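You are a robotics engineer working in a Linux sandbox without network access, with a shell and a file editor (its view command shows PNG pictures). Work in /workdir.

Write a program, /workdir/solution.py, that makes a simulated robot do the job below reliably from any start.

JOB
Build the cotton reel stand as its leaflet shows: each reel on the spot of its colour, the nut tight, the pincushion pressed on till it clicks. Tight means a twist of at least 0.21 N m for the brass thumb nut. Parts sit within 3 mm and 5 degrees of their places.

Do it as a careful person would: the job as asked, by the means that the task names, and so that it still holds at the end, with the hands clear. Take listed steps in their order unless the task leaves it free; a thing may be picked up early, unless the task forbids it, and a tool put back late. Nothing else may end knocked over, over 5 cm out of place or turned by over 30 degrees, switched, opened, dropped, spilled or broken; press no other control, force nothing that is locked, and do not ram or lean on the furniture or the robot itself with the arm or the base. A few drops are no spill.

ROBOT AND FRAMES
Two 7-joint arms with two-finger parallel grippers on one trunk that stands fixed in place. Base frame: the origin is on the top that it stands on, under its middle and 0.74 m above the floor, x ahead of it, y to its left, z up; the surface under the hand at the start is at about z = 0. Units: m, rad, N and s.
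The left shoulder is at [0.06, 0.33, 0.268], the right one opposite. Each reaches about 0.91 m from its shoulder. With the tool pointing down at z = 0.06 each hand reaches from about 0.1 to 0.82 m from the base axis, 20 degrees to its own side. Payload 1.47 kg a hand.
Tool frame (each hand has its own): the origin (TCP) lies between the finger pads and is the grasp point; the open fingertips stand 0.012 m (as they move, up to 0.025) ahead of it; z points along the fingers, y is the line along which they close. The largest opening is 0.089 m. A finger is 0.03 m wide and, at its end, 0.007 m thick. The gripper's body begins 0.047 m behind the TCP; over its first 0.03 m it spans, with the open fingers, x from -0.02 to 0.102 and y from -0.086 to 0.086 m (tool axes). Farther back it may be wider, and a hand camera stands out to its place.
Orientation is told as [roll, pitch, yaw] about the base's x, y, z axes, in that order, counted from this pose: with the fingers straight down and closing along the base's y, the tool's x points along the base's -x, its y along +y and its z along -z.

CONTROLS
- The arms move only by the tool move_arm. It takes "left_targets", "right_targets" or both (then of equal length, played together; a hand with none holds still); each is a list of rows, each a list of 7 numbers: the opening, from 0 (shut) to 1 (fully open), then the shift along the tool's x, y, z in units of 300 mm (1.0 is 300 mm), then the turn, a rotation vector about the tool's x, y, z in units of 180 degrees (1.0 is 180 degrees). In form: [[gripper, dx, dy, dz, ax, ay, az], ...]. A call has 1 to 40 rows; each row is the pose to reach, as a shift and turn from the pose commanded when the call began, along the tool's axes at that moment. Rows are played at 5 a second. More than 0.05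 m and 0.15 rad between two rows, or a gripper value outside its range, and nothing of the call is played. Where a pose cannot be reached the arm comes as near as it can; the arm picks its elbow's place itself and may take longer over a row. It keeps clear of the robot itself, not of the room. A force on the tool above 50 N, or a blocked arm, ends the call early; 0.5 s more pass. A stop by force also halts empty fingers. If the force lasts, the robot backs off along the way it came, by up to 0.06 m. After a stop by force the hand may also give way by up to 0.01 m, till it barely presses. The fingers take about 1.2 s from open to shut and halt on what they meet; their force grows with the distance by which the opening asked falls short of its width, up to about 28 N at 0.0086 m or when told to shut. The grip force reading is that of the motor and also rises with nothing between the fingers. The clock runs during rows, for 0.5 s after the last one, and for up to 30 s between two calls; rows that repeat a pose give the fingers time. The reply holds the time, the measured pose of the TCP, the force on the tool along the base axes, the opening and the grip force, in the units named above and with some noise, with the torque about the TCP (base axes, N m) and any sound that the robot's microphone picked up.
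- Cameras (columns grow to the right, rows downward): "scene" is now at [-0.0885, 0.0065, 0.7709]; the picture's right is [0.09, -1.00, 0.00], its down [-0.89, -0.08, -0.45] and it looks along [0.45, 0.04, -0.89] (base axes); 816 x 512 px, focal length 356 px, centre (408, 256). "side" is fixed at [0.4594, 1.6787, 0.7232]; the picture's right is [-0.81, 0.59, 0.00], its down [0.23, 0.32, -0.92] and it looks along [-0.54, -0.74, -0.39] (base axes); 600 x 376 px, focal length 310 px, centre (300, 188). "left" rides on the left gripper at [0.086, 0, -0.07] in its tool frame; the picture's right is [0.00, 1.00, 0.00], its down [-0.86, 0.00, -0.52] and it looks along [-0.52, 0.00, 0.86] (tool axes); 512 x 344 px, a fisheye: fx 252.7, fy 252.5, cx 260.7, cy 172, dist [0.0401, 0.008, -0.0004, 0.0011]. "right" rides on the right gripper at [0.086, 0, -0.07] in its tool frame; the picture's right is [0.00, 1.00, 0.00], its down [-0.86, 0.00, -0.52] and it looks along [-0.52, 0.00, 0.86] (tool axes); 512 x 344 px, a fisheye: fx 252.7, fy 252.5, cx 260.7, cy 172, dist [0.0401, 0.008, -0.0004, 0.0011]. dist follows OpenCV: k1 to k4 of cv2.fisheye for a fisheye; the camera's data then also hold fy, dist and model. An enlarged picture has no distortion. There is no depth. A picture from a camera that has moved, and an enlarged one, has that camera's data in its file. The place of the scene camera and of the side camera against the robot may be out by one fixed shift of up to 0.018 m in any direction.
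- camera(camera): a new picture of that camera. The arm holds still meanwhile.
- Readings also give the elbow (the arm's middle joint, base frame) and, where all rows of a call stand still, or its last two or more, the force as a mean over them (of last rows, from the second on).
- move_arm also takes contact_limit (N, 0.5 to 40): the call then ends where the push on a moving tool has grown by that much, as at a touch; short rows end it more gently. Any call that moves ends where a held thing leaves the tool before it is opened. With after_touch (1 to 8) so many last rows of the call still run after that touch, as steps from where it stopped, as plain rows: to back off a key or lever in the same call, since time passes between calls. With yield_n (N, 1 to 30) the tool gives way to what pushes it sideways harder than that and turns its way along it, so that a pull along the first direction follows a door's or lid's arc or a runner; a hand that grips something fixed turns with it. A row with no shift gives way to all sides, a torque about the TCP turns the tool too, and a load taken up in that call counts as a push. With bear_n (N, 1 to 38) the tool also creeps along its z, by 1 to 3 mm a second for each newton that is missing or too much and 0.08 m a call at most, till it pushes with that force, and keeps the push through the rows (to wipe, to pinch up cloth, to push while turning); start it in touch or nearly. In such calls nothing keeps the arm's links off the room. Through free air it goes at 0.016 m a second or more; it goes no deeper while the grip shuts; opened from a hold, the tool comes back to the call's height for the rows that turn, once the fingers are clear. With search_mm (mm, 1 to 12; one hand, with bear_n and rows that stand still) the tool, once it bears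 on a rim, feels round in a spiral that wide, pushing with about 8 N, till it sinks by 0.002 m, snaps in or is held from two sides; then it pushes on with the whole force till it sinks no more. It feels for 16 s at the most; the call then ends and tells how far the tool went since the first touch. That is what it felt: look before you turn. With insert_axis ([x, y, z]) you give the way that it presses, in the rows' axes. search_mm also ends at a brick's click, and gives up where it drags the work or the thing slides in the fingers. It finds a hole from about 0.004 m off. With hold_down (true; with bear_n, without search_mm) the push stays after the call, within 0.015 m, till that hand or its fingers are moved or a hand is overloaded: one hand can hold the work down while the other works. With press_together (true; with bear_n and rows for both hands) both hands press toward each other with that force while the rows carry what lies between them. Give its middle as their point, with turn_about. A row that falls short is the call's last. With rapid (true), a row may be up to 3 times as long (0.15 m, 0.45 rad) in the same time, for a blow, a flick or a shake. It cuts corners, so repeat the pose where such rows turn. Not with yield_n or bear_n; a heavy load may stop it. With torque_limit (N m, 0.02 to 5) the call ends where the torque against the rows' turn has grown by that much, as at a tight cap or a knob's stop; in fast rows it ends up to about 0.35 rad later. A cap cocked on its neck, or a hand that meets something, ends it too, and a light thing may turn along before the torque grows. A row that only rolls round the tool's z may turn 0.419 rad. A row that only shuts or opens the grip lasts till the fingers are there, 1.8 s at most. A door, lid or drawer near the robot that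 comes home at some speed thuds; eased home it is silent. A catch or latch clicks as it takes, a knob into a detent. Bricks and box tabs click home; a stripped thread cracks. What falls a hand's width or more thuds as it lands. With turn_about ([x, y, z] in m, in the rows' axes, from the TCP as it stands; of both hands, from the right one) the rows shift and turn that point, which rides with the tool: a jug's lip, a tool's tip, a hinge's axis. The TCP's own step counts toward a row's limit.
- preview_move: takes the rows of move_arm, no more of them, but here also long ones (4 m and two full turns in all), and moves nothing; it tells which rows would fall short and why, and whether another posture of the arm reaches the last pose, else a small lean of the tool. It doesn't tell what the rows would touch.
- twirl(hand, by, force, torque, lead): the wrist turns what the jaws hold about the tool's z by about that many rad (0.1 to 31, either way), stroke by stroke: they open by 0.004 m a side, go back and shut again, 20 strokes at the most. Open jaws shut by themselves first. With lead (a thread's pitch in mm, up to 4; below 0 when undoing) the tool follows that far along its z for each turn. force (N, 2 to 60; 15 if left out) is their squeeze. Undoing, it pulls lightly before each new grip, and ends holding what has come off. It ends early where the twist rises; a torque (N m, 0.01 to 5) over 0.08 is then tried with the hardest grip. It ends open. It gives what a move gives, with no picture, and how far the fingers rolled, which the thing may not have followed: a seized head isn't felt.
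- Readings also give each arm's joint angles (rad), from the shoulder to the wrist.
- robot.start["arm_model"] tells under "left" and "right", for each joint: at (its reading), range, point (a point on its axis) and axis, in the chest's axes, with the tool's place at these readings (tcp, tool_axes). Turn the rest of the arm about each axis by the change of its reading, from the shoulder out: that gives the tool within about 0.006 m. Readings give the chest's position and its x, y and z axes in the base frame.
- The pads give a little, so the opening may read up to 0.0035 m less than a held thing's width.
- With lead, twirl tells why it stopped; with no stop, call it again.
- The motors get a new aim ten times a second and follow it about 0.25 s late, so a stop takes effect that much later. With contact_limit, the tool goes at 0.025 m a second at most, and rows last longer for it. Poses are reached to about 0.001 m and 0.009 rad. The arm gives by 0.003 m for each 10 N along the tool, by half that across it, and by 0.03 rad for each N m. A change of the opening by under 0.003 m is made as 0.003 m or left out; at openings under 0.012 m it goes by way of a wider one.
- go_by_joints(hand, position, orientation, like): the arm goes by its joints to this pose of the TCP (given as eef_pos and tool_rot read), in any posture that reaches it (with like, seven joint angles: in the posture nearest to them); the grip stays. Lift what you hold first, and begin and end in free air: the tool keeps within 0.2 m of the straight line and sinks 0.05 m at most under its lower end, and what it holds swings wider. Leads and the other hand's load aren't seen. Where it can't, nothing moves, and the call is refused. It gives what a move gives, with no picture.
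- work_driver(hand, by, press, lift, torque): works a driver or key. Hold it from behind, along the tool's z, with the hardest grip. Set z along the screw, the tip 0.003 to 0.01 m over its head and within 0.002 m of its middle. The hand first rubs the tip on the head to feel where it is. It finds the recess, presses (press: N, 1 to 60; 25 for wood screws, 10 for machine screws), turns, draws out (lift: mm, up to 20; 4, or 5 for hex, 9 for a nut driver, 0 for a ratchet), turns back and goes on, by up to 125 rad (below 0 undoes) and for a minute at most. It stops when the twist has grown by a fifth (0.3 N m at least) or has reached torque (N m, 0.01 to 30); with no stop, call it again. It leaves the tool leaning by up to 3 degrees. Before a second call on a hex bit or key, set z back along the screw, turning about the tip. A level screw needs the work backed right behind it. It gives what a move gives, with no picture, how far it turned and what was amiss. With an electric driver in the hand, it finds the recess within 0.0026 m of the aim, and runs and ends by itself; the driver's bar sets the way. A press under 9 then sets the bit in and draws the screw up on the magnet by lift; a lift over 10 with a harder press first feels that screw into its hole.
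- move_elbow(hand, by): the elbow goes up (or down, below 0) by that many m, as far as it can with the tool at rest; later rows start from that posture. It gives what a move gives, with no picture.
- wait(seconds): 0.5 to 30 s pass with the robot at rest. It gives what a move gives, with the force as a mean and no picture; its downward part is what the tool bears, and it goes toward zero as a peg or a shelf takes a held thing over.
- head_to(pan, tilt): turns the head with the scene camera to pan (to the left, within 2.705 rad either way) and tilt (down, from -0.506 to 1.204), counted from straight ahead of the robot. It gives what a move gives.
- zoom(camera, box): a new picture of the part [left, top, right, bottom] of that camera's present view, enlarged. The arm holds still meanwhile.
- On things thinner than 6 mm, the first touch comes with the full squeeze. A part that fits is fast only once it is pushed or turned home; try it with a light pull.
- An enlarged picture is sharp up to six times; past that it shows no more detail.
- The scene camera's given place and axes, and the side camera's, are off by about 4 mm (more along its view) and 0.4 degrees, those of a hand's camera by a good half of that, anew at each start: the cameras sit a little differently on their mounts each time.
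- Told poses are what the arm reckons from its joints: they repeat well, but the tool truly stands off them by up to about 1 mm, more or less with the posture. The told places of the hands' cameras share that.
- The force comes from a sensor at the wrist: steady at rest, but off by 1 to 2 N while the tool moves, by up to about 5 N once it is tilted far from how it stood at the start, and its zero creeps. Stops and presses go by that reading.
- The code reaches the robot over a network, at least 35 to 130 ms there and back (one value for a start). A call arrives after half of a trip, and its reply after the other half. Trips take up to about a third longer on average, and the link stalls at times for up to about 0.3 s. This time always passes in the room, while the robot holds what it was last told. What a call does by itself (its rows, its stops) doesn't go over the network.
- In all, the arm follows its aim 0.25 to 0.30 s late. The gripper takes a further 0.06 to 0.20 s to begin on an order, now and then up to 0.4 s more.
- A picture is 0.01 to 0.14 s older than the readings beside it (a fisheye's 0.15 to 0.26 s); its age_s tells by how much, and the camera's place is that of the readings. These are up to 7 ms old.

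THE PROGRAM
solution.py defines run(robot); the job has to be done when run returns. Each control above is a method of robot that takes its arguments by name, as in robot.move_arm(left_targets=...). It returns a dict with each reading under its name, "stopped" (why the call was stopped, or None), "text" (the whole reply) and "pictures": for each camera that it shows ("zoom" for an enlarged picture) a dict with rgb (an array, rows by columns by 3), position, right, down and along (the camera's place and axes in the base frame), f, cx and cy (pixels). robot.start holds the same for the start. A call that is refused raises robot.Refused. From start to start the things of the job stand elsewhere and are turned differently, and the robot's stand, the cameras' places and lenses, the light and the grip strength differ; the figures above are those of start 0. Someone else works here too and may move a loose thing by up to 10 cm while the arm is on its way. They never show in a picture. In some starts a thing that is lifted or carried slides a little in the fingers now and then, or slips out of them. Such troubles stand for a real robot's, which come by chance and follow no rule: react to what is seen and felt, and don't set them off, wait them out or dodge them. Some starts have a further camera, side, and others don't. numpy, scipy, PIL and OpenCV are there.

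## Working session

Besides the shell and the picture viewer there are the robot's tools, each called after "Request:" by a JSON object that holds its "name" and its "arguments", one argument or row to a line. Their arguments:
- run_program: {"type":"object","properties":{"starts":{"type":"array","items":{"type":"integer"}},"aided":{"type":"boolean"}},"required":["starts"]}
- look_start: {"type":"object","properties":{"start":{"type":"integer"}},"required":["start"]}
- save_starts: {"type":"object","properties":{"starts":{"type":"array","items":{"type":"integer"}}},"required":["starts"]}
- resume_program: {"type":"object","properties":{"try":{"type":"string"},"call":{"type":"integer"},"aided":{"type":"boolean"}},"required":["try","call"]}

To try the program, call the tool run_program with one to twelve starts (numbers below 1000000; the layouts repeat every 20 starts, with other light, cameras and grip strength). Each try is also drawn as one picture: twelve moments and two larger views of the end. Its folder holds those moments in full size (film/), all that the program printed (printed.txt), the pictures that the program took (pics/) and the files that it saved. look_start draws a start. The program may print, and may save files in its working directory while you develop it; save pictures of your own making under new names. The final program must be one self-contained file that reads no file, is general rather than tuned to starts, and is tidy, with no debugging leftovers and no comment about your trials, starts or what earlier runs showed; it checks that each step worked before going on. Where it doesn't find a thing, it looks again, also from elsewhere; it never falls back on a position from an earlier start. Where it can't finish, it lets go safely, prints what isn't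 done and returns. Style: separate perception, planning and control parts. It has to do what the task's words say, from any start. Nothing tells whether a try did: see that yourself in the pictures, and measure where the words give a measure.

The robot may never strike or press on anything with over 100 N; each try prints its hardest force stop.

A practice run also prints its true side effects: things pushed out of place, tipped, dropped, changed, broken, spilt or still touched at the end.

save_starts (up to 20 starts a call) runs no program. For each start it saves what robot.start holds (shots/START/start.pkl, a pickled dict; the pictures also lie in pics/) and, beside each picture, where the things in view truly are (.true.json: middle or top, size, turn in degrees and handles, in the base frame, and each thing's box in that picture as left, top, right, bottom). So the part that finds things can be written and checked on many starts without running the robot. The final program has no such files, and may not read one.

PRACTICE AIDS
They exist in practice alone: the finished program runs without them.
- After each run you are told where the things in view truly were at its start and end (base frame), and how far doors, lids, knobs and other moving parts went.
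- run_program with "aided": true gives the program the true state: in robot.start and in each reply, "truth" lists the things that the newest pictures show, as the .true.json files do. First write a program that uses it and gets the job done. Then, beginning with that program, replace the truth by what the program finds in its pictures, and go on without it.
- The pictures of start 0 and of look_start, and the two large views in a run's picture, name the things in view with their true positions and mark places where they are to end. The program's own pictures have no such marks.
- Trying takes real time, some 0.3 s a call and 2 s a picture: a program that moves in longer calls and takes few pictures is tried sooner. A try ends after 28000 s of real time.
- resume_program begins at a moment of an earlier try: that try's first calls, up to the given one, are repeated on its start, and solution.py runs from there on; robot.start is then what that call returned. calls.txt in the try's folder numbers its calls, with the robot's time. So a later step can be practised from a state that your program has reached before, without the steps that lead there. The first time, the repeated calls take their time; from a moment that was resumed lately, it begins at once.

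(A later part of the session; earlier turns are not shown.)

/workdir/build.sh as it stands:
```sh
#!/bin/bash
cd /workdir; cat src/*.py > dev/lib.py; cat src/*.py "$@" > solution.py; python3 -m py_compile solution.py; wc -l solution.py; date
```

Request:
{"name": "resume_program", "arguments": {
  "try": "054_start250",
  "call": 120
}}

```text
start 250: the program ran to its end; ended at 628 s after 163 calls; force stops 0; side effects: none; picture: runs/057_start250/film.png
truly, at the start (base frame, m): reel stand base middle [0.289, -0.318, 0.09], turned -128.0 degrees; red cotton reel middle [0.464, -0.307, 0.023], turned -142.0 degrees; orange cotton reel middle [0.482, -0.075, 0.023], turned 123.0 degrees; yellow cotton reel middle [0.339, -0.051, 0.023], turned 108.0 degrees; green cotton reel middle [0.312, -0.16, 0.023], turned 91.0 degrees; blue cotton reel middle [0.541, 0.011, 0.023], turned 162.0 degrees; purple cotton reel middle [0.246, -0.116, 0.023], turned -144.0 degrees; small white cotton reel middle [0.127, -0.46, 0.016], turned 66.0 degrees; small black cotton reel middle [0.371, -0.65, 0.016], turned -148.0 degrees; small pink cotton reel middle [0.552, -0.604, 0.016], turned 170.0 degrees; turned column middle [0.447, 0.003, 0.04], turned 44.0 degrees; upper tier middle [0.363, -0.538, 0.022], turned -138.0 degrees; brass thumb nut middle [0.246, -0.629, 0.007], turned 34.0 degrees; pincushion middle [0.475, -0.663, 0.019], turned -74.0 degrees; red peg middle [0.401, 0.23, 0.065], turned 90.0 degrees; red peg middle [0.458, 0.23, 0.065], turned 90.0 degrees
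truly, at the end (base frame, m): reel stand base middle [0.289, -0.318, 0.09], turned -128.0 degrees; red cotton reel middle [0.464, -0.307, 0.023], turned -142.0 degrees; orange cotton reel middle [0.312, -0.377, 0.049], turned 142.0 degrees; yellow cotton reel middle [0.339, -0.051, 0.023], turned 108.0 degrees; green cotton reel middle [0.312, -0.16, 0.023], turned 91.0 degrees; blue cotton reel middle [0.541, 0.011, 0.023], turned 162.0 degrees; purple cotton reel middle [0.246, -0.116, 0.023], turned -144.0 degrees; small white cotton reel middle [0.127, -0.46, 0.016], turned 66.0 degrees; small black cotton reel middle [0.371, -0.65, 0.016], turned -148.0 degrees; small pink cotton reel middle [0.552, -0.604, 0.016], turned 170.0 degrees; turned column middle [0.289, -0.318, 0.066], turned -7.0 degrees; upper tier middle [0.363, -0.538, 0.022], turned -138.0 degrees; brass thumb nut middle [0.246, -0.629, 0.007], turned 34.0 degrees; pincushion middle [0.475, -0.663, 0.019], turned -74.0 degrees
column [ 0.4739 -0.0543  0.0354] [ 0.3278 -0.6537  0.6821] True
column [ 0.4739 -0.0543  0.0354] [ 0.3277 -0.6533  0.6825] True
Trying again: the column is not where it was.
column [ 0.474  -0.0544  0.0353] [ 0.3286 -0.6558  0.6797] True
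column [ 0.4625 -0.0409  0.0364] [ 0.2828 -0.6335  0.7202] True
column [ 0.288 -0.317  0.066] [0. 0. 1.] False
column [ 0.288 -0.317  0.066] [0. 0. 1.] False
done ['column']
Trying again: the right arm was stopped: stopped in row 8 (right hand): the held thing left the tool; the commanded pose is now the measured one.
column [ 0.2884 -0.3175  0.066 ] [0. 0. 1.] False
done ['column', 'orange reel']
```

```bash
cd /workdir && ./build.sh; cat runs/057_start250/printed.txt
```

```text
2532 solution.py
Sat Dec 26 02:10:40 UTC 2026
column [ 0.4739 -0.0543  0.0354] [ 0.3278 -0.6537  0.6821] True
column [ 0.4739 -0.0543  0.0354] [ 0.3277 -0.6533  0.6825] True
Trying again: the column is not where it was.
column [ 0.474  -0.0544  0.0353] [ 0.3286 -0.6558  0.6797] True
column [ 0.4625 -0.0409  0.0364] [ 0.2828 -0.6335  0.7202] True
column [ 0.288 -0.317  0.066] [0. 0. 1.] False
column [ 0.288 -0.317  0.066] [0. 0. 1.] False
done ['column']
Trying again: the right arm was stopped: stopped in row 8 (right hand): the held thing left the tool; the commanded pose is now the measured one.
column [ 0.2884 -0.3175  0.066 ] [0. 0. 1.] False
done ['column', 'orange reel']
```

```bash
cd /workdir && cmp solution.py /tmp/solution_057.py && rm -rf /tmp/src_057 && cp -r src /tmp/src_057 && tail -12 solution.py; awk 'length>100' solution.py | wc -l
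```

```text
        self.withdraw()


def run(robot):
    job = Job(robot)
    try:
        job.build()
    except Unfinished as reason:
        job.let_go_safely()
        print(f"Stopped because {reason}. Not done: {'; '.join(job.undone())}.")
    else:
        print("The stand is built.")
0
```

Request:
{"name": "run_program", "arguments": {
  "starts": [255,256,260,261,262,263]
}}

```text
start 255: the program ran to its end; ended at 1351 s after 700 calls; force stops 0; side effects: none; picture: runs/058_start255/film.png
truly, at the start (base frame, m): reel stand base middle [0.411, 0.018, 0.09], turned 10.0 degrees; red cotton reel middle [0.245, 0.087, 0.023], turned 141.0 degrees; orange cotton reel middle [0.522, 0.359, 0.023], turned 10.0 degrees; yellow cotton reel middle [0.402, 0.42, 0.023], turned -98.0 degrees; green cotton reel middle [0.169, 0.085, 0.023], turned -30.0 degrees; blue cotton reel middle [0.2, 0.41, 0.023], turned 120.0 degrees; purple cotton reel middle [0.334, 0.293, 0.023], turned 128.0 degrees; small white cotton reel middle [0.289, -0.28, 0.016], turned -124.0 degrees; small black cotton reel middle [0.138, 0.19, 0.016], turned -157.0 degrees; small pink cotton reel middle [0.363, -0.315, 0.016], turned -95.0 degrees; turned column middle [0.52, 0.455, 0.04], turned -165.0 degrees; upper tier middle [0.13, -0.134, 0.022], turned -6.0 degrees; brass thumb nut middle [0.528, -0.216, 0.007], turned -162.0 degrees; pincushion middle [0.62, -0.247, 0.019], turned 92.0 degrees; reel stand leaflet middle [0.627, 0.06, 0.133], turned -90.0 degrees; red peg middle [0.401, 0.58, 0.065], turned 90.0 degrees
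truly, at the end (base frame, m): reel stand base middle [0.411, 0.018, 0.09], turned 10.0 degrees; red cotton reel middle [0.474, 0.029, 0.049], turned 96.0 degrees; orange cotton reel middle [0.434, 0.078, 0.049], turned 26.0 degrees; yellow cotton reel middle [0.37, 0.067, 0.049], turned -39.0 degrees; green cotton reel middle [0.347, 0.007, 0.049], turned -18.0 degrees; blue cotton reel middle [0.389, -0.043, 0.049], turned -81.0 degrees; purple cotton reel middle [0.452, -0.032, 0.049], turned -156.0 degrees; small white cotton reel middle [0.438, 0.041, 0.13], turned -66.0 degrees; small black cotton reel middle [0.375, 0.03, 0.13], turned 99.0 degrees; small pink cotton reel middle [0.417, -0.02, 0.13], turned -49.0 degrees; turned column middle [0.411, 0.018, 0.066], turned -169.0 degrees; upper tier middle [0.41, 0.018, 0.128], turned 10.0 degrees; brass thumb nut middle [0.411, 0.018, 0.157], turned 102.0 degrees; pincushion middle [0.411, 0.018, 0.188], turned 92.0 degrees; red peg middle [0.401, 0.58, 0.065], turned 90.0 degrees
Trying again: the red reel is not between the fingers.
Trying again: things round the red reel have moved.
Trying again: the right arm was stopped: stopped in row 5 (right hand): the held thing left the tool; the commanded pose is now the measured one.
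The stand is built.

start 256: the program ran to its end; ended at 904 s after 477 calls; force stops 0; side effects: none; picture: runs/058_start256/film.png
truly, at the start (base frame, m): reel stand base middle [0.414, -0.036, 0.09], turned -85.0 degrees; red cotton reel middle [0.237, -0.153, 0.023], turned -18.0 degrees; orange cotton reel middle [0.501, 0.368, 0.023], turned -89.0 degrees; yellow cotton reel middle [0.314, 0.317, 0.023], turned -39.0 degrees; green cotton reel middle [0.411, 0.243, 0.023], turned -153.0 degrees; blue cotton reel middle [0.209, 0.016, 0.023], turned -15.0 degrees; purple cotton reel middle [0.29, 0.175, 0.023], turned -29.0 degrees; small white cotton reel middle [0.133, -0.098, 0.016], turned 127.0 degrees; small black cotton reel middle [0.512, -0.363, 0.016], turned -179.0 degrees; small pink cotton reel middle [0.424, -0.391, 0.016], turned 77.0 degrees; turned column middle [0.405, 0.122, 0.04], turned 11.0 degrees; upper tier middle [0.378, -0.24, 0.022], turned 65.0 degrees; brass thumb nut middle [0.145, -0.238, 0.007], turned -38.0 degrees; pincushion middle [0.308, -0.441, 0.019], turned 1.0 degrees; reel stand leaflet middle [0.627, -0.04, 0.133], turned -90.0 degrees; red peg middle [0.401, 0.48, 0.065], turned 90.0 degrees
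truly, at the end (base frame, m): reel stand base middle [0.414, -0.036, 0.09], turned -85.0 degrees; red cotton reel middle [0.42, -0.101, 0.049], turned 8.0 degrees; orange cotton reel middle [0.472, -0.064, 0.049], turned -179.0 degrees; yellow cotton reel middle [0.466, 0.0, 0.049], turned -68.0 degrees; green cotton reel middle [0.408, 0.027, 0.049], turned -128.0 degrees; blue cotton reel middle [0.355, -0.01, 0.049], turned -113.0 degrees; purple cotton reel middle [0.361, -0.074, 0.049], turned 87.0 degrees; small white cotton reel middle [0.435, -0.067, 0.13], turned 155.0 degrees; small black cotton reel middle [0.428, -0.003, 0.13], turned 152.0 degrees; small pink cotton reel middle [0.377, -0.04, 0.13], turned 19.0 degrees; turned column middle [0.414, -0.036, 0.066], turned 6.0 degrees; upper tier middle [0.414, -0.036, 0.128], turned -84.0 degrees; brass thumb nut middle [0.414, -0.036, 0.157], turned -87.0 degrees; pincushion middle [0.414, -0.036, 0.188], turned 1.0 degrees; red peg middle [0.401, 0.48, 0.065], turned 90.0 degrees; red peg middle [0.401, 0.54, 0.065], turned 90.0 degrees
The stand is built.

start 260: the program ran to its end; ended at 1021 s after 526 calls; force stops 0; side effects: none; picture: runs/058_start260/film.png
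truly, at the start (base frame, m): reel stand base middle [0.328, 0.01, 0.09], turned -90.0 degrees; red cotton reel middle [0.538, 0.308, 0.023], turned 118.0 degrees; orange cotton reel middle [0.239, 0.161, 0.023], turned 82.0 degrees; yellow cotton reel middle [0.178, 0.149, 0.023], turned -92.0 degrees; green cotton reel middle [0.433, 0.262, 0.023], turned -12.0 degrees; blue cotton reel middle [0.399, 0.34, 0.023], turned 106.0 degrees; purple cotton reel middle [0.205, 0.218, 0.023], turned 113.0 degrees; small white cotton reel middle [0.252, -0.148, 0.016], turned 126.0 degrees; small black cotton reel middle [0.317, 0.144, 0.016], turned -45.0 degrees; small pink cotton reel middle [0.308, -0.111, 0.016], turned 3.0 degrees; turned column middle [0.513, 0.236, 0.04], turned 107.0 degrees; upper tier middle [0.135, -0.057, 0.022], turned -126.0 degrees; brass thumb nut middle [0.287, -0.266, 0.007], turned 40.0 degrees; pincushion middle [0.372, -0.303, 0.019], turned 131.0 degrees; reel stand leaflet middle [0.531, -0.035, 0.133], turned -90.0 degrees
truly, at the end (base frame, m): reel stand base middle [0.327, 0.009, 0.09], turned -90.0 degrees; red cotton reel middle [0.328, -0.055, 0.049], turned -142.0 degrees; orange cotton reel middle [0.383, -0.023, 0.049], turned -81.0 degrees; yellow cotton reel middle [0.383, 0.041, 0.049], turned -42.0 degrees; green cotton reel middle [0.327, 0.072, 0.049], turned 17.0 degrees; blue cotton reel middle [0.271, 0.04, 0.049], turned 163.0 degrees; purple cotton reel middle [0.272, -0.024, 0.049], turned 98.0 degrees; small white cotton reel middle [0.346, -0.024, 0.13], turned -141.0 degrees; small black cotton reel middle [0.344, 0.041, 0.13], turned -87.0 degrees; small pink cotton reel middle [0.289, 0.008,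 0.13], turned 113.0 degrees; turned column middle [0.328, 0.009, 0.066], turned 106.0 degrees; upper tier middle [0.327, 0.009, 0.128], turned -89.0 degrees; brass thumb nut middle [0.327, 0.009, 0.157], turned 8.0 degrees; pincushion middle [0.327, 0.009, 0.188], turned 133.0 degrees; red peg middle [0.351, 0.53, 0.065], turned 90.0 degrees; red peg middle [0.351, 0.59, 0.065], turned 90.0 degrees
Trying again: the right arm was stopped: stopped in row 4 (right hand): the held thing left the tool; the commanded pose is now the measured one.
The stand is built.

start 261: the program ran to its end; ended at 900 s after 493 calls; force stops 0; side effects: none; picture: runs/058_start261/film.png
truly, at the start (base frame, m): reel stand base middle [0.357, -0.184, 0.09], turned -171.0 degrees; red cotton reel middle [0.364, 0.052, 0.023], turned -79.0 degrees; orange cotton reel middle [0.389, 0.156, 0.023], turned 91.0 degrees; yellow cotton reel middle [0.208, 0.103, 0.023], turned -25.0 degrees; green cotton reel middle [0.271, 0.115, 0.023], turned 62.0 degrees; blue cotton reel middle [0.367, 0.24, 0.023], turned -107.0 degrees; purple cotton reel middle [0.192, -0.156, 0.023], turned -129.0 degrees; small white cotton reel middle [0.181, -0.342, 0.016], turned -147.0 degrees; small black cotton reel middle [0.249, -0.316, 0.016], turned 103.0 degrees; small pink cotton reel middle [0.193, -0.226, 0.016], turned -156.0 degrees; turned column middle [0.446, -0.003, 0.04], turned 149.0 degrees; upper tier middle [0.25, -0.464, 0.022], turned 139.0 degrees; brass thumb nut middle [0.238, -0.031, 0.007], turned -116.0 degrees; pincushion middle [0.437, -0.403, 0.019], turned -136.0 degrees; reel stand leaflet middle [0.6, -0.119, 0.133], turned -92.0 degrees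; red peg middle [0.458, 0.38, 0.065], turned 90.0 degrees
truly, at the end (base frame, m): reel stand base middle [0.357, -0.184, 0.09], turned -171.0 degrees; red cotton reel middle [0.293, -0.194, 0.049], turned 178.0 degrees; orange cotton reel middle [0.333, -0.244, 0.049], turned -156.0 degrees; yellow cotton reel middle [0.397, -0.235, 0.049], turned 98.0 degrees; green cotton reel middle [0.419, -0.174, 0.049], turned 143.0 degrees; blue cotton reel middle [0.379, -0.124, 0.049], turned 23.0 degrees; purple cotton reel middle [0.316, -0.134, 0.049], turned -73.0 degrees; small white cotton reel middle [0.326, -0.205, 0.13], turned -140.0 degrees; small black cotton reel middle [0.392, -0.198, 0.13], turned -41.0 degrees; small pink cotton reel middle [0.352, -0.147, 0.13], turned -131.0 degrees; turned column middle [0.357, -0.183, 0.066], turned 157.0 degrees; upper tier middle [0.357, -0.183, 0.128], turned -173.0 degrees; brass thumb nut middle [0.357, -0.184, 0.157], turned -140.0 degrees; pincushion middle [0.357, -0.184, 0.188], turned -91.0 degrees; red peg middle [0.401, 0.44, 0.065], turned 90.0 degrees
Trying again: the right arm fell short.
The stand is built.

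start 262: the program ran to its end; ended at 1026 s after 528 calls; force stops 0; side effects: none; picture: runs/058_start262/film.png
truly, at the start (base frame, m): reel stand base middle [0.353, 0.038, 0.09], turned -91.0 degrees; red cotton reel middle [0.316, 0.269, 0.023], turned 69.0 degrees; orange cotton reel middle [0.543, 0.222, 0.023], turned -153.0 degrees; yellow cotton reel middle [0.153, 0.226, 0.023], turned -102.0 degrees; green cotton reel middle [0.116, 0.099, 0.023], turned 66.0 degrees; blue cotton reel middle [0.151, -0.067, 0.023], turned -100.0 degrees; purple cotton reel middle [0.231, 0.355, 0.023], turned -30.0 degrees; small white cotton reel middle [0.422, -0.284, 0.016], turned -51.0 degrees; small black cotton reel middle [0.225, 0.006, 0.016], turned 49.0 degrees; small pink cotton reel middle [0.089, -0.188, 0.016], turned 158.0 degrees; turned column middle [0.392, 0.239, 0.04], turned -165.0 degrees; upper tier middle [0.277, -0.148, 0.022], turned -53.0 degrees; brass thumb nut middle [0.468, -0.364, 0.007], turned -134.0 degrees; pincushion middle [0.42, -0.193, 0.019], turned -111.0 degrees; reel stand leaflet middle [0.58, -0.032, 0.133], turned -92.0 degrees; red peg middle [0.408, 0.53, 0.065], turned 90.0 degrees
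truly, at the end (base frame, m): reel stand base middle [0.353, 0.038, 0.09], turned -91.0 degrees; red cotton reel middle [0.352, -0.026, 0.049], turned 97.0 degrees; orange cotton reel middle [0.408, 0.005, 0.049], turned 147.0 degrees; yellow cotton reel middle [0.41, 0.069, 0.049], turned -40.0 degrees; green cotton reel middle [0.354, 0.102, 0.049], turned 64.0 degrees; blue cotton reel middle [0.298, 0.07, 0.049], turned -39.0 degrees; purple cotton reel middle [0.297, 0.007, 0.049], turned 97.0 degrees; small white cotton reel middle [0.371, 0.005, 0.13], turned 22.0 degrees; small black cotton reel middle [0.373, 0.069, 0.13], turned 90.0 degrees; small pink cotton reel middle [0.316, 0.039, 0.13], turned -22.0 degrees; turned column middle [0.353, 0.038, 0.066], turned -158.0 degrees; upper tier middle [0.353, 0.038, 0.128], turned -92.0 degrees; brass thumb nut middle [0.353, 0.038, 0.157], turned -157.0 degrees; pincushion middle [0.353, 0.038, 0.188], turned -110.0 degrees; red peg middle [0.351, 0.53, 0.065], turned 90.0 degrees; red peg middle [0.351, 0.59, 0.065], turned 90.0 degrees
The stand is built.

start 263: the program ran to its end; ended at 1038 s after 517 calls; force stops 0; side effects: none; picture: runs/058_start263/film.png
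truly, at the start (base frame, m): reel stand base middle [0.375, 0.004, 0.09], turned -89.0 degrees; red cotton reel middle [0.349, 0.241, 0.023], turned -77.0 degrees; orange cotton reel middle [0.345, 0.13, 0.023], turned 90.0 degrees; yellow cotton reel middle [0.132, 0.16, 0.023], turned -129.0 degrees; green cotton reel middle [0.469, 0.305, 0.023], turned -38.0 degrees; blue cotton reel middle [0.511, 0.226, 0.023], turned 155.0 degrees; purple cotton reel middle [0.244, 0.244, 0.023], turned 26.0 degrees; small white cotton reel middle [0.27, -0.332, 0.016], turned 33.0 degrees; small black cotton reel middle [0.498, 0.043, 0.016], turned 72.0 degrees; small pink cotton reel middle [0.199, -0.04, 0.016], turned -37.0 degrees; turned column middle [0.122, 0.233, 0.04], turned -131.0 degrees; upper tier middle [0.3, -0.173, 0.022], turned -101.0 degrees; brass thumb nut middle [0.24, -0.433, 0.007], turned -163.0 degrees; pincushion middle [0.438, -0.383, 0.019], turned -54.0 degrees; reel stand leaflet middle [0.63, -0.069, 0.133], turned -90.0 degrees; red peg middle [0.458, 0.48, 0.065], turned 90.0 degrees
truly, at the end (base frame, m): reel stand base middle [0.375, 0.004, 0.09], turned -89.0 degrees; red cotton reel middle [0.376, -0.06, 0.049], turned -103.0 degrees; orange cotton reel middle [0.432, -0.027, 0.049], turned -180.0 degrees; yellow cotton reel middle [0.43, 0.036, 0.049], turned -38.0 degrees; green cotton reel middle [0.375, 0.067, 0.049], turned -6.0 degrees; blue cotton reel middle [0.32, 0.035, 0.049], turned -128.0 degrees; purple cotton reel middle [0.321, -0.029, 0.049], turned 25.0 degrees; small white cotton reel middle [0.394, -0.029, 0.13], turned 55.0 degrees; small black cotton reel middle [0.393, 0.036, 0.13], turned -17.0 degrees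; small pink cotton reel middle [0.339, 0.003, 0.13], turned -102.0 degrees; turned column middle [0.376, 0.004, 0.066], turned -111.0 degrees; upper tier middle [0.375, 0.003, 0.128], turned -88.0 degrees; brass thumb nut middle [0.375, 0.004, 0.157], turned -167.0 degrees; pincushion middle [0.375, 0.004, 0.188], turned -32.0 degrees; red peg middle [0.401, 0.48, 0.065], turned 90.0 degrees; red peg middle [0.401, 0.54, 0.065], turned 90.0 degrees
Trying again: the right arm was stopped: stopped in row 7 (right hand): the held thing left the tool; the commanded pose is now the measured one.
The stand is built.
```

Request:
{"name": "run_program", "arguments": {
  "starts": [264,266,268,270,272,299]
}}

```text
start 264: the program ran to its end; ended at 985 s after 503 calls; force stops 0; side effects: none; picture: runs/059_start264/film.png
truly, at the start (base frame, m): reel stand base middle [0.418, -0.125, 0.09], turned 1.0 degrees; red cotton reel middle [0.389, 0.181, 0.023], turned -31.0 degrees; orange cotton reel middle [0.186, 0.035, 0.023], turned 110.0 degrees; yellow cotton reel middle [0.479, 0.04, 0.023], turned 45.0 degrees; green cotton reel middle [0.131, 0.197, 0.023], turned -54.0 degrees; blue cotton reel middle [0.328, 0.015, 0.023], turned -23.0 degrees; purple cotton reel middle [0.262, -0.084, 0.023], turned 34.0 degrees; small white cotton reel middle [0.203, -0.451, 0.016], turned -127.0 degrees; small black cotton reel middle [0.291, -0.301, 0.016], turned -56.0 degrees; small pink cotton reel middle [0.356, -0.308, 0.016], turned -124.0 degrees; turned column middle [0.212, 0.168, 0.04], turned -25.0 degrees; upper tier middle [0.145, -0.087, 0.022], turned -124.0 degrees; brass thumb nut middle [0.228, -0.541, 0.007], turned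 167.0 degrees; pincushion middle [0.466, -0.285, 0.019], turned 17.0 degrees; reel stand leaflet middle [0.633, -0.038, 0.133], turned -89.0 degrees
truly, at the end (base frame, m): reel stand base middle [0.418, -0.125, 0.09], turned 1.0 degrees; red cotton reel middle [0.481, -0.124, 0.049], turned 31.0 degrees; orange cotton reel middle [0.448, -0.069, 0.049], turned -67.0 degrees; yellow cotton reel middle [0.385, -0.07, 0.049], turned 105.0 degrees; green cotton reel middle [0.354, -0.125, 0.049], turned 20.0 degrees; blue cotton reel middle [0.386, -0.18, 0.049], turned 8.0 degrees; purple cotton reel middle [0.45, -0.179, 0.049], turned 92.0 degrees; small white cotton reel middle [0.448, -0.104, 0.13], turned -173.0 degrees; small black cotton reel middle [0.384, -0.108, 0.13], turned -45.0 degrees; small pink cotton reel middle [0.419, -0.161, 0.13], turned 175.0 degrees; turned column middle [0.417, -0.125, 0.066], turned -39.0 degrees; upper tier middle [0.418, -0.124, 0.128], turned 3.0 degrees; brass thumb nut middle [0.418, -0.125, 0.157], turned 140.0 degrees; pincushion middle [0.418, -0.125, 0.188], turned 18.0 degrees; red peg middle [0.401, 0.44, 0.065], turned 90.0 degrees
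Trying again: the upper tier is not between the fingers.
Trying again: things round the upper tier have moved.
The stand is built.

start 266: the program ran to its end; ended at 1216 s after 633 calls; force stops 0; side effects: none; picture: runs/059_start266/film.png
truly, at the start (base frame, m): reel stand base middle [0.193, 0.007, 0.09], turned -35.0 degrees; red cotton reel middle [0.246, 0.361, 0.023], turned 172.0 degrees; orange cotton reel middle [0.361, 0.364, 0.023], turned -83.0 degrees; yellow cotton reel middle [0.413, 0.179, 0.023], turned 22.0 degrees; green cotton reel middle [0.301, 0.213, 0.023], turned -66.0 degrees; blue cotton reel middle [0.393, 0.309, 0.023], turned -80.0 degrees; purple cotton reel middle [0.237, 0.236, 0.023], turned -153.0 degrees; small white cotton reel middle [0.396, -0.348, 0.016], turned -97.0 degrees; small black cotton reel middle [0.348, 0.082, 0.016], turned 111.0 degrees; small pink cotton reel middle [0.434, -0.412, 0.016], turned 64.0 degrees; turned column middle [0.483, 0.093, 0.04], turned -119.0 degrees; upper tier middle [0.444, -0.142, 0.022], turned 11.0 degrees; brass thumb nut middle [0.433, 0.033, 0.007], turned 99.0 degrees; pincushion middle [0.231, -0.255, 0.019], turned 137.0 degrees; reel stand leaflet middle [0.629, 0.186, 0.133], turned -91.0 degrees; red peg middle [0.401, 0.58, 0.065], turned 90.0 degrees
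truly, at the end (base frame, m): reel stand base middle [0.193, 0.007, 0.09], turned -35.0 degrees; red cotton reel middle [0.246, -0.03, 0.049], turned 72.0 degrees; orange cotton reel middle [0.25, 0.034, 0.049], turned 127.0 degrees; yellow cotton reel middle [0.2, 0.07, 0.049], turned 38.0 degrees; green cotton reel middle [0.141, 0.044, 0.049], turned -23.0 degrees; blue cotton reel middle [0.134, -0.02, 0.049], turned -142.0 degrees; purple cotton reel middle [0.187, -0.057, 0.049], turned 176.0 degrees; small white cotton reel middle [0.229, 0.003, 0.13], turned 68.0 degrees; small black cotton reel middle [0.177, 0.04, 0.13], turned 9.0 degrees; small pink cotton reel middle [0.171, -0.024, 0.13], turned 38.0 degrees; turned column middle [0.193, 0.007, 0.066], turned -102.0 degrees; upper tier middle [0.193, 0.007, 0.128], turned -36.0 degrees; brass thumb nut middle [0.193, 0.007, 0.157], turned 70.0 degrees; pincushion middle [0.193, 0.007, 0.188], turned 137.0 degrees; red peg middle [0.401, 0.58, 0.065], turned 90.0 degrees
Trying again: the column slipped out of the fingers.
Trying again: the left arm was stopped: stopped in row 7 (left hand): the held thing left the tool; the commanded pose is now the measured one.
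Trying again: the orange reel is not between the fingers.
Trying again: things round the orange reel have moved.
The stand is built.

start 268: the program ran to its end; ended at 1006 s after 502 calls; force stops 0; side effects: none; picture: runs/059_start268/film.png
truly, at the start (base frame, m): reel stand base middle [0.337, -0.02, 0.09], turned -179.0 degrees; red cotton reel middle [0.403, 0.383, 0.023], turned -39.0 degrees; orange cotton reel middle [0.29, 0.15, 0.023], turned 62.0 degrees; yellow cotton reel middle [0.281, 0.352, 0.023], turned -84.0 degrees; green cotton reel middle [0.415, 0.112, 0.023], turned -40.0 degrees; blue cotton reel middle [0.194, -0.204, 0.023], turned 117.0 degrees; purple cotton reel middle [0.476, 0.085, 0.023], turned 12.0 degrees; small white cotton reel middle [0.258, -0.148, 0.016], turned -171.0 degrees; small black cotton reel middle [0.404, -0.317, 0.016], turned 61.0 degrees; small pink cotton reel middle [0.202, 0.071, 0.016], turned 138.0 degrees; turned column middle [0.482, 0.24, 0.04], turned -70.0 degrees; upper tier middle [0.422, -0.195, 0.022], turned 9.0 degrees; brass thumb nut middle [0.411, -0.374, 0.007], turned 75.0 degrees; pincushion middle [0.125, -0.122, 0.019], turned -167.0 degrees; red peg middle [0.401, 0.48, 0.065], turned 90.0 degrees; red peg middle [0.458, 0.48, 0.065], turned 90.0 degrees
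truly, at the end (base frame, m): reel stand base middle [0.335, -0.021, 0.09], turned -179.0 degrees; red cotton reel middle [0.271, -0.022, 0.049], turned 82.0 degrees; orange cotton reel middle [0.303, -0.077, 0.049], turned 119.0 degrees; yellow cotton reel middle [0.368, -0.077, 0.049], turned -8.0 degrees; green cotton reel middle [0.398, -0.02, 0.049], turned -128.0 degrees; blue cotton reel middle [0.365, 0.035, 0.049], turned -124.0 degrees; purple cotton reel middle [0.301, 0.033, 0.049], turned 37.0 degrees; small white cotton reel middle [0.302, -0.04, 0.13], turned 112.0 degrees; small black cotton reel middle [0.366, -0.039, 0.13], turned 133.0 degrees; small pink cotton reel middle [0.333, 0.016, 0.13], turned 138.0 degrees; turned column middle [0.335, -0.021, 0.066], turned -67.0 degrees; upper tier middle [0.335, -0.021, 0.128], turned -179.0 degrees; brass thumb nut middle [0.335, -0.021, 0.157], turned 40.0 degrees; pincushion middle [0.335, -0.021, 0.188], turned -166.0 degrees; red peg middle [0.401, 0.48, 0.065], turned 90.0 degrees; red peg middle [0.401, 0.54, 0.065], turned 90.0 degrees
The stand is built.

start 270: the program ran to its end; ended at 955 s after 470 calls; force stops 0; side effects: none; picture: runs/059_start270/film.png
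truly, at the start (base frame, m): reel stand base middle [0.288, -0.318, 0.09], turned -128.0 degrees; red cotton reel middle [0.464, -0.307, 0.023], turned -142.0 degrees; orange cotton reel middle [0.482, -0.075, 0.023], turned 123.0 degrees; yellow cotton reel middle [0.339, -0.051, 0.023], turned 108.0 degrees; green cotton reel middle [0.312, -0.16, 0.023], turned 91.0 degrees; blue cotton reel middle [0.541, 0.011, 0.023], turned 162.0 degrees; purple cotton reel middle [0.246, -0.116, 0.023], turned -144.0 degrees; small white cotton reel middle [0.127, -0.46, 0.016], turned 66.0 degrees; small black cotton reel middle [0.371, -0.65, 0.016], turned -148.0 degrees; small pink cotton reel middle [0.552, -0.604, 0.016], turned 170.0 degrees; turned column middle [0.447, 0.003, 0.04], turned 44.0 degrees; upper tier middle [0.363, -0.539, 0.022], turned -138.0 degrees; brass thumb nut middle [0.246, -0.629, 0.007], turned 34.0 degrees; pincushion middle [0.475, -0.664, 0.019], turned -74.0 degrees; red peg middle [0.401, 0.23, 0.065], turned 90.0 degrees; red peg middle [0.458, 0.23, 0.065], turned 90.0 degrees
truly, at the end (base frame, m): reel stand base middle [0.288, -0.318, 0.09], turned -128.0 degrees; red cotton reel middle [0.25, -0.368, 0.049], turned 52.0 degrees; orange cotton reel middle [0.313, -0.378, 0.049], turned 138.0 degrees; yellow cotton reel middle [0.353, -0.326, 0.049], turned 52.0 degrees; green cotton reel middle [0.328, -0.267, 0.049], turned -34.0 degrees; blue cotton reel middle [0.265, -0.259, 0.049], turned 153.0 degrees; purple cotton reel middle [0.226, -0.309, 0.049], turned -158.0 degrees; small white cotton reel middle [0.284, -0.355, 0.13], turned -53.0 degrees; small black cotton reel middle [0.324, -0.304, 0.13], turned 133.0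 degrees; small pink cotton reel middle [0.26, -0.296, 0.13], turned -143.0 degrees; turned column middle [0.288, -0.318, 0.066], turned 48.0 degrees; upper tier middle [0.289, -0.318, 0.128], turned -128.0 degrees; brass thumb nut middle [0.288, -0.318, 0.157], turned 13.0 degrees; pincushion middle [0.288, -0.318, 0.188], turned -75.0 degrees
The stand is built.

start 272: the program ran to its end; ended at 1237 s after 764 calls; force stops 0; side effects: none; picture: runs/059_start272/film.png
truly, at the start (base frame, m): reel stand base middle [0.224, 0.025, 0.09], turned 93.0 degrees; red cotton reel middle [0.227, 0.256, 0.023], turned -143.0 degrees; orange cotton reel middle [0.432, 0.357, 0.023], turned -13.0 degrees; yellow cotton reel middle [0.306, 0.218, 0.023], turned 50.0 degrees; green cotton reel middle [0.291, 0.324, 0.023], turned -160.0 degrees; blue cotton reel middle [0.421, 0.018, 0.023], turned -66.0 degrees; purple cotton reel middle [0.16, 0.174, 0.023], turned 75.0 degrees; small white cotton reel middle [0.455, -0.075, 0.016], turned 61.0 degrees; small black cotton reel middle [0.412, -0.179, 0.016], turned 21.0 degrees; small pink cotton reel middle [0.362, -0.111, 0.016], turned 29.0 degrees; turned column middle [0.374, 0.373, 0.04], turned -91.0 degrees; upper tier middle [0.183, -0.229, 0.022], turned -8.0 degrees; brass thumb nut middle [0.403, -0.311, 0.007], turned -84.0 degrees; pincushion middle [0.342, -0.244, 0.019], turned -85.0 degrees; reel stand leaflet middle [0.624, 0.074, 0.133], turned -90.0 degrees
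truly, at the end (base frame, m): reel stand base middle [0.224, 0.025, 0.09], turned 93.0 degrees; red cotton reel middle [0.222, 0.089, 0.049], turned -113.0 degrees; orange cotton reel middle [0.168, 0.054, 0.049], turned 74.0 degrees; yellow cotton reel middle [0.172, -0.01, 0.049], turned 111.0 degrees; green cotton reel middle [0.229, -0.039, 0.049], turned -143.0 degrees; blue cotton reel middle [0.282, -0.005, 0.049], turned 56.0 degrees; purple cotton reel middle [0.279, 0.059, 0.049], turned 169.0 degrees; small white cotton reel middle [0.204, 0.057, 0.13], turned -37.0 degrees; small black cotton reel middle [0.208, -0.007, 0.13], turned 49.0 degrees; small pink cotton reel middle [0.262, 0.027, 0.13], turned 153.0 degrees; turned column middle [0.225, 0.025, 0.066], turned -88.0 degrees; upper tier middle [0.225, 0.025, 0.128], turned 93.0 degrees; brass thumb nut middle [0.324, 0.045, 0.01], turned 88.0 degrees; pincushion middle [0.342, -0.244, 0.019], turned -85.0 degrees; red peg middle [0.401, 0.58, 0.065], turned 90.0 degrees
Trying again: the purple reel is not between the fingers.
Trying again: things round the purple reel have moved.
Trying again: the right arm was stopped: stopped in row 7 (right hand): the held thing left the tool; the commanded pose is now the measured one.
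Trying again: the thumb nut can't be moved.
Trying again: the thumb nut can't be moved.
Trying again: the thumb nut can't be moved.
Trying again: the thumb nut can't be moved.
Trying again: the thumb nut can't be moved.
Trying again: the thumb nut can't be moved.
Trying again: the thumb nut can't be moved.
Trying again: the thumb nut can't be moved.
Trying again: the thumb nut can't be moved.
Stopped because 10 attempts at one step failed. Not done: the thumb nut is not in its place; the pincushion is not in its place; the nut is not tight; the pincushion is not pressed on.

start 299: the program ran to its end; ended at 1049 s after 560 calls; force stops 0; side effects: none; picture: runs/059_start299/film.png
truly, at the start (base frame, m): reel stand base middle [0.355, 0.011, 0.09], turned -85.0 degrees; red cotton reel middle [0.196, -0.042, 0.023], turned -165.0 degrees; orange cotton reel middle [0.258, 0.414, 0.023], turned 74.0 degrees; yellow cotton reel middle [0.379, 0.157, 0.023], turned 65.0 degrees; green cotton reel middle [0.393, 0.236, 0.023], turned 70.0 degrees; blue cotton reel middle [0.309, 0.184, 0.023], turned 41.0 degrees; purple cotton reel middle [0.135, 0.246, 0.023], turned -130.0 degrees; small white cotton reel middle [0.38, -0.419, 0.016], turned 134.0 degrees; small black cotton reel middle [0.322, -0.131, 0.016], turned 6.0 degrees; small pink cotton reel middle [0.149, 0.039, 0.016], turned 126.0 degrees; turned column middle [0.28, 0.287, 0.04], turned -129.0 degrees; upper tier middle [0.364, -0.245, 0.022], turned 118.0 degrees; brass thumb nut middle [0.042, -0.224, 0.007], turned 60.0 degrees; pincushion middle [0.242, -0.379, 0.019], turned 116.0 degrees; reel stand leaflet middle [0.577, 0.01, 0.133], turned -90.0 degrees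; red peg middle [0.351, 0.53, 0.065], turned 90.0 degrees
truly, at the end (base frame, m): reel stand base middle [0.356, 0.011, 0.09], turned -85.0 degrees; red cotton reel middle [0.362, -0.053, 0.049], turned -128.0 degrees; orange cotton reel middle [0.415, -0.016, 0.049], turned 149.0 degrees; yellow cotton reel middle [0.409, 0.048, 0.049], turned 2.0 degrees; green cotton reel middle [0.35, 0.076, 0.049], turned 98.0 degrees; blue cotton reel middle [0.298, 0.038, 0.049], turned 103.0 degrees; purple cotton reel middle [0.304, -0.027, 0.049], turned 136.0 degrees; small white cotton reel middle [0.379, -0.02, 0.13], turned 163.0 degrees; small black cotton reel middle [0.372, 0.045, 0.13], turned 39.0 degrees; small pink cotton reel middle [0.32, 0.006, 0.13], turned 82.0 degrees; turned column middle [0.355, 0.01, 0.066], turned -122.0 degrees; upper tier middle [0.356, 0.011, 0.128], turned -83.0 degrees; brass thumb nut middle [0.356, 0.011, 0.157], turned 61.0 degrees; pincushion middle [0.356, 0.011, 0.188], turned 115.0 degrees; red peg middle [0.351, 0.53, 0.065], turned 90.0 degrees; red peg middle [0.351, 0.59, 0.065], turned 90.0 degrees
Trying again: the upper tier is not between the fingers.
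Trying again: things round the upper tier have moved.
The stand is built.
```

View /workdir/runs/058_start255/film.png

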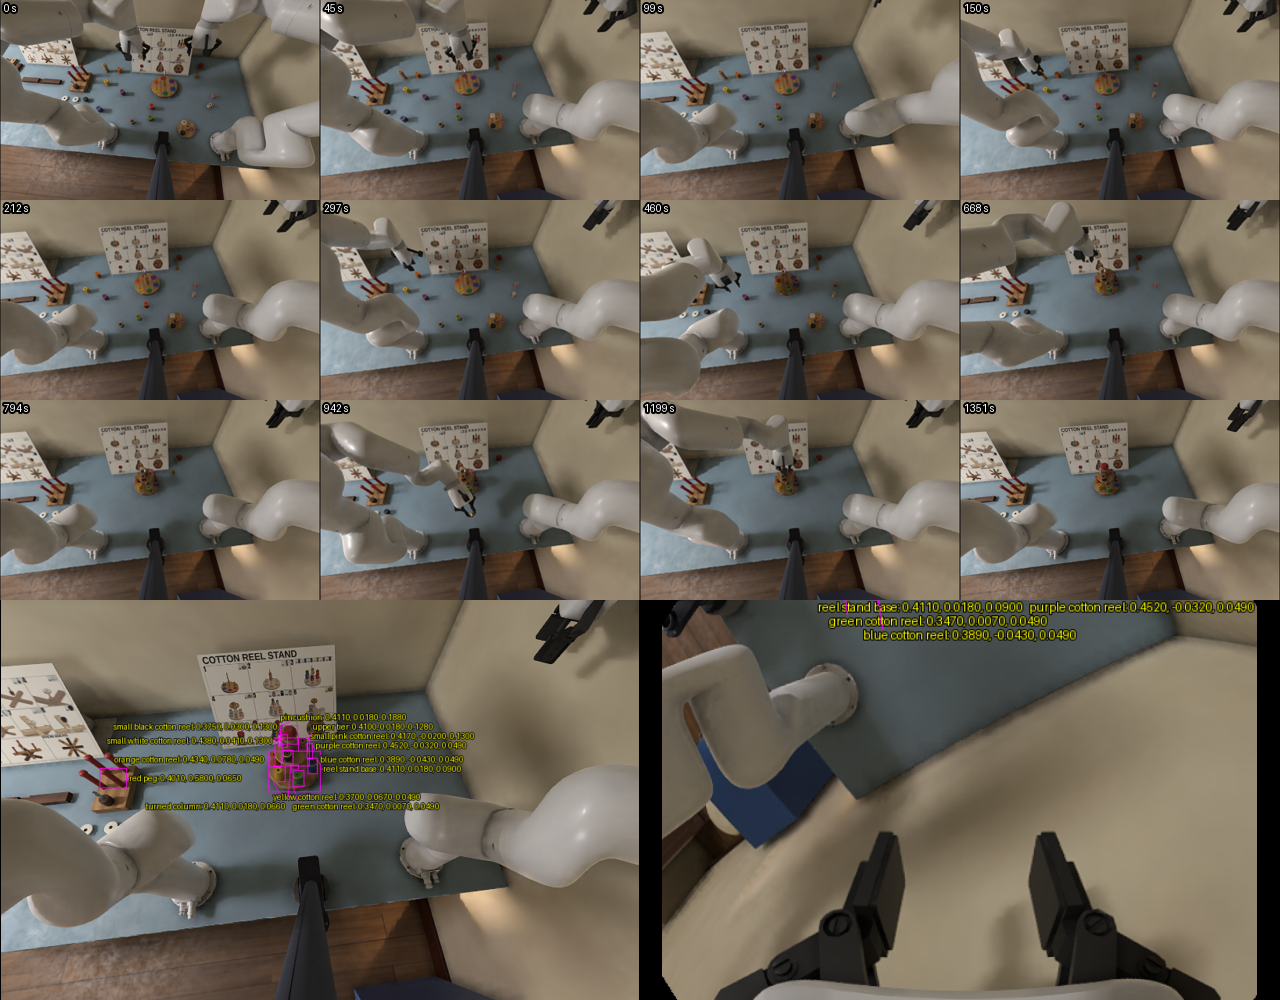

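```bash
cd /workdir; ls runs/059_start272/pics | grep png | tail -75 | tr '\n' ' '; echo; awk '{print $1,$2,$4}' runs/059_start272/calls.txt | sed -n '430,520p' | tr '\n' ';'; sed -n '/^def way_to_fetch/,/^def /p' src/20_planning.py; grep -n "CLEARANCE\|LOOK_RISE\|PAD_REACH\|LEAST_BITE" src/20_planning.py | head -20
```

```text
470_zoom.png 472_zoom.png 476_zoom.png 481_zoom.png 509_zoom.png 512_zoom.png 514_zoom.png 518_zoom.png 523_zoom.png 539_zoom.png 542_zoom.png 544_zoom.png 573_scene.png 574_scene.png 575_zoom.png 576_zoom.png 577_zoom.png 578_zoom.png 584_zoom.png 609_scene.png 610_scene.png 611_zoom.png 612_zoom.png 613_zoom.png 614_zoom.png 625_zoom.png 635_scene.png 636_scene.png 637_zoom.png 638_zoom.png 639_zoom.png 640_zoom.png 651_zoom.png 661_scene.png 662_scene.png 663_zoom.png 664_zoom.png 665_zoom.png 666_zoom.png 677_zoom.png 687_scene.png 688_scene.png 689_zoom.png 690_zoom.png 691_zoom.png 692_zoom.png 703_zoom.png 713_scene.png 714_scene.png 715_zoom.png 716_zoom.png 717_zoom.png 718_zoom.png 729_zoom.png 739_scene.png 740_scene.png 741_zoom.png 742_zoom.png 743_zoom.png 744_zoom.png 755_zoom.png 765_scene.png 766_scene.png 767_zoom.png 768_zoom.png 769_zoom.png 770_zoom.png 781_zoom.png 791_scene.png 792_scene.png 793_zoom.png 794_zoom.png 795_zoom.png 796_zoom.png 807_zoom.png 
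430 725.5 move_arm;431 725.8 preview_move;432 729.6 move_arm;433 729.7 zoom;434 731.1 move_arm;435 732.8 move_arm;436 734.0 move_arm;437 735.6 move_arm;438 735.6 zoom;439 736.2 preview_move;440 737.4 move_arm;441 738.7 go_by_joints;442 738.8 preview_move;443 740.4 move_arm;444 741.4 go_by_joints;445 741.4 preview_move;446 743.0 move_arm;447 744.1 go_by_joints;448 744.1 preview_move;449 745.7 move_arm;450 746.8 go_by_joints;451 746.8 preview_move;452 748.4 move_arm;453 749.5 go_by_joints;454 749.6 preview_move;455 751.2 move_arm;456 752.1 go_by_joints;457 752.2 preview_move;458 755.0 move_arm;459 757.0 move_arm;460 757.0 preview_move;461 760.2 move_arm;462 761.7 go_by_joints;463 761.8 preview_move;464 763.4 move_arm;465 763.5 zoom;466 765.3 move_arm;467 768.1 move_arm;468 768.2 zoom;469 770.3 move_arm;470 770.3 zoom;471 772.0 move_arm;472 772.3 preview_move;473 776.9 move_arm;474 777.0 zoom;475 778.7 move_arm;476 780.4 move_arm;477 781.6 move_arm;478 783.2 move_arm;479 783.3 zoom;480 783.7 preview_move;481 786.3 move_arm;482 787.4 go_by_joints;483 787.4 preview_move;484 789.4 move_arm;485 790.5 go_by_joints;486 790.5 preview_move;487 792.5 move_arm;488 793.5 go_by_joints;489 793.5 preview_move;490 796.2 move_arm;491 797.8 move_arm;492 797.8 preview_move;493 801.2 move_arm;494 801.3 zoom;495 802.8 move_arm;496 805.6 move_arm;497 805.6 zoom;498 807.1 move_arm;499 807.2 zoom;500 808.9 move_arm;501 809.1 preview_move;502 810.7 move_arm;503 812.1 go_by_joints;504 812.1 preview_move;505 813.9 move_arm;506 815.5 move_arm;507 816.9 move_arm;508 817.2 preview_move;509 818.4 move_arm;510 819.5 go_by_joints;511 819.5 preview_move;512 821.2 move_arm;513 822.1 go_by_joints;514 822.2 preview_move;515 824.0 move_arm;516 825.0 go_by_joints;517 825.1 preview_move;518 826.9 move_arm;519 828.0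 go_by_joints;520 828.0 preview_move;def way_to_fetch(chain, obstacles, posture, body, group, clearance, destinations):
    """The way to the best of some grasps from which the arm can go on to destinations(held)."""
    held = group and in_hand(group[0], body)
    if not (held and destinations(held)):
        return None
    at_grasp = obstacles.with_body(body) if body.upright else obstacles
    fetcher = Planner(chain, at_grasp, open_width(held, clearance))
    ways = fetcher.ways(posture, posture.tool, [Target(pose, 0.0, LOOK_RISE) for pose in group])
    for way in itertools.islice(ways, 12 if body.shape.pins else 2):
        held = in_hand(way.target, body)
        carrier = Planner(chain, obstacles, open_width(held, RELEASE_CLEARANCE), held)
        for onward in carrier.ways(way.posture, way.above, destinations(held), most=12):
            farthest = max(chain.reach(w.target.origin) for w in (way, onward))
            return way._replace(cost=way.cost + onward.cost + 2 * farthest)
    return None


def viewpoints(point, yaws, height, behind, cost=0.0):
12:FINGER_CLEARANCE = 0.008                        # on each side of a part that is to be taken
13:RELEASE_CLEARANCE = 0.004
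14:PAD_REACH = 0.009                               # how far off their middle the pads may grip
15:LEAST_BITE = 0.008                              # how far the fingertips pass a part's top
16:LOOK_RISE = 0.09                                # above a grasp, the hand looks at the part
421:    styles = [(tilt, None) for tilt in tilts] + [(0.0, -PAD_REACH)]
422:    styles += [(tilt, PAD_REACH if tilt <= 0 else -PAD_REACH) for tilt in tilts]
426:        return [g for g in groups if g[0].inverse().point(top)[2] < FINGER_TIP - LEAST_BITE]
535:        targets.append(Target(pose.shifted(shift), cost, LOOK_RISE))
546:    ways = fetcher.ways(posture, posture.tool, [Target(pose, 0.0, LOOK_RISE) for pose in group])
549:        carrier = Planner(chain, obstacles, open_width(held, RELEASE_CLEARANCE), held)
```

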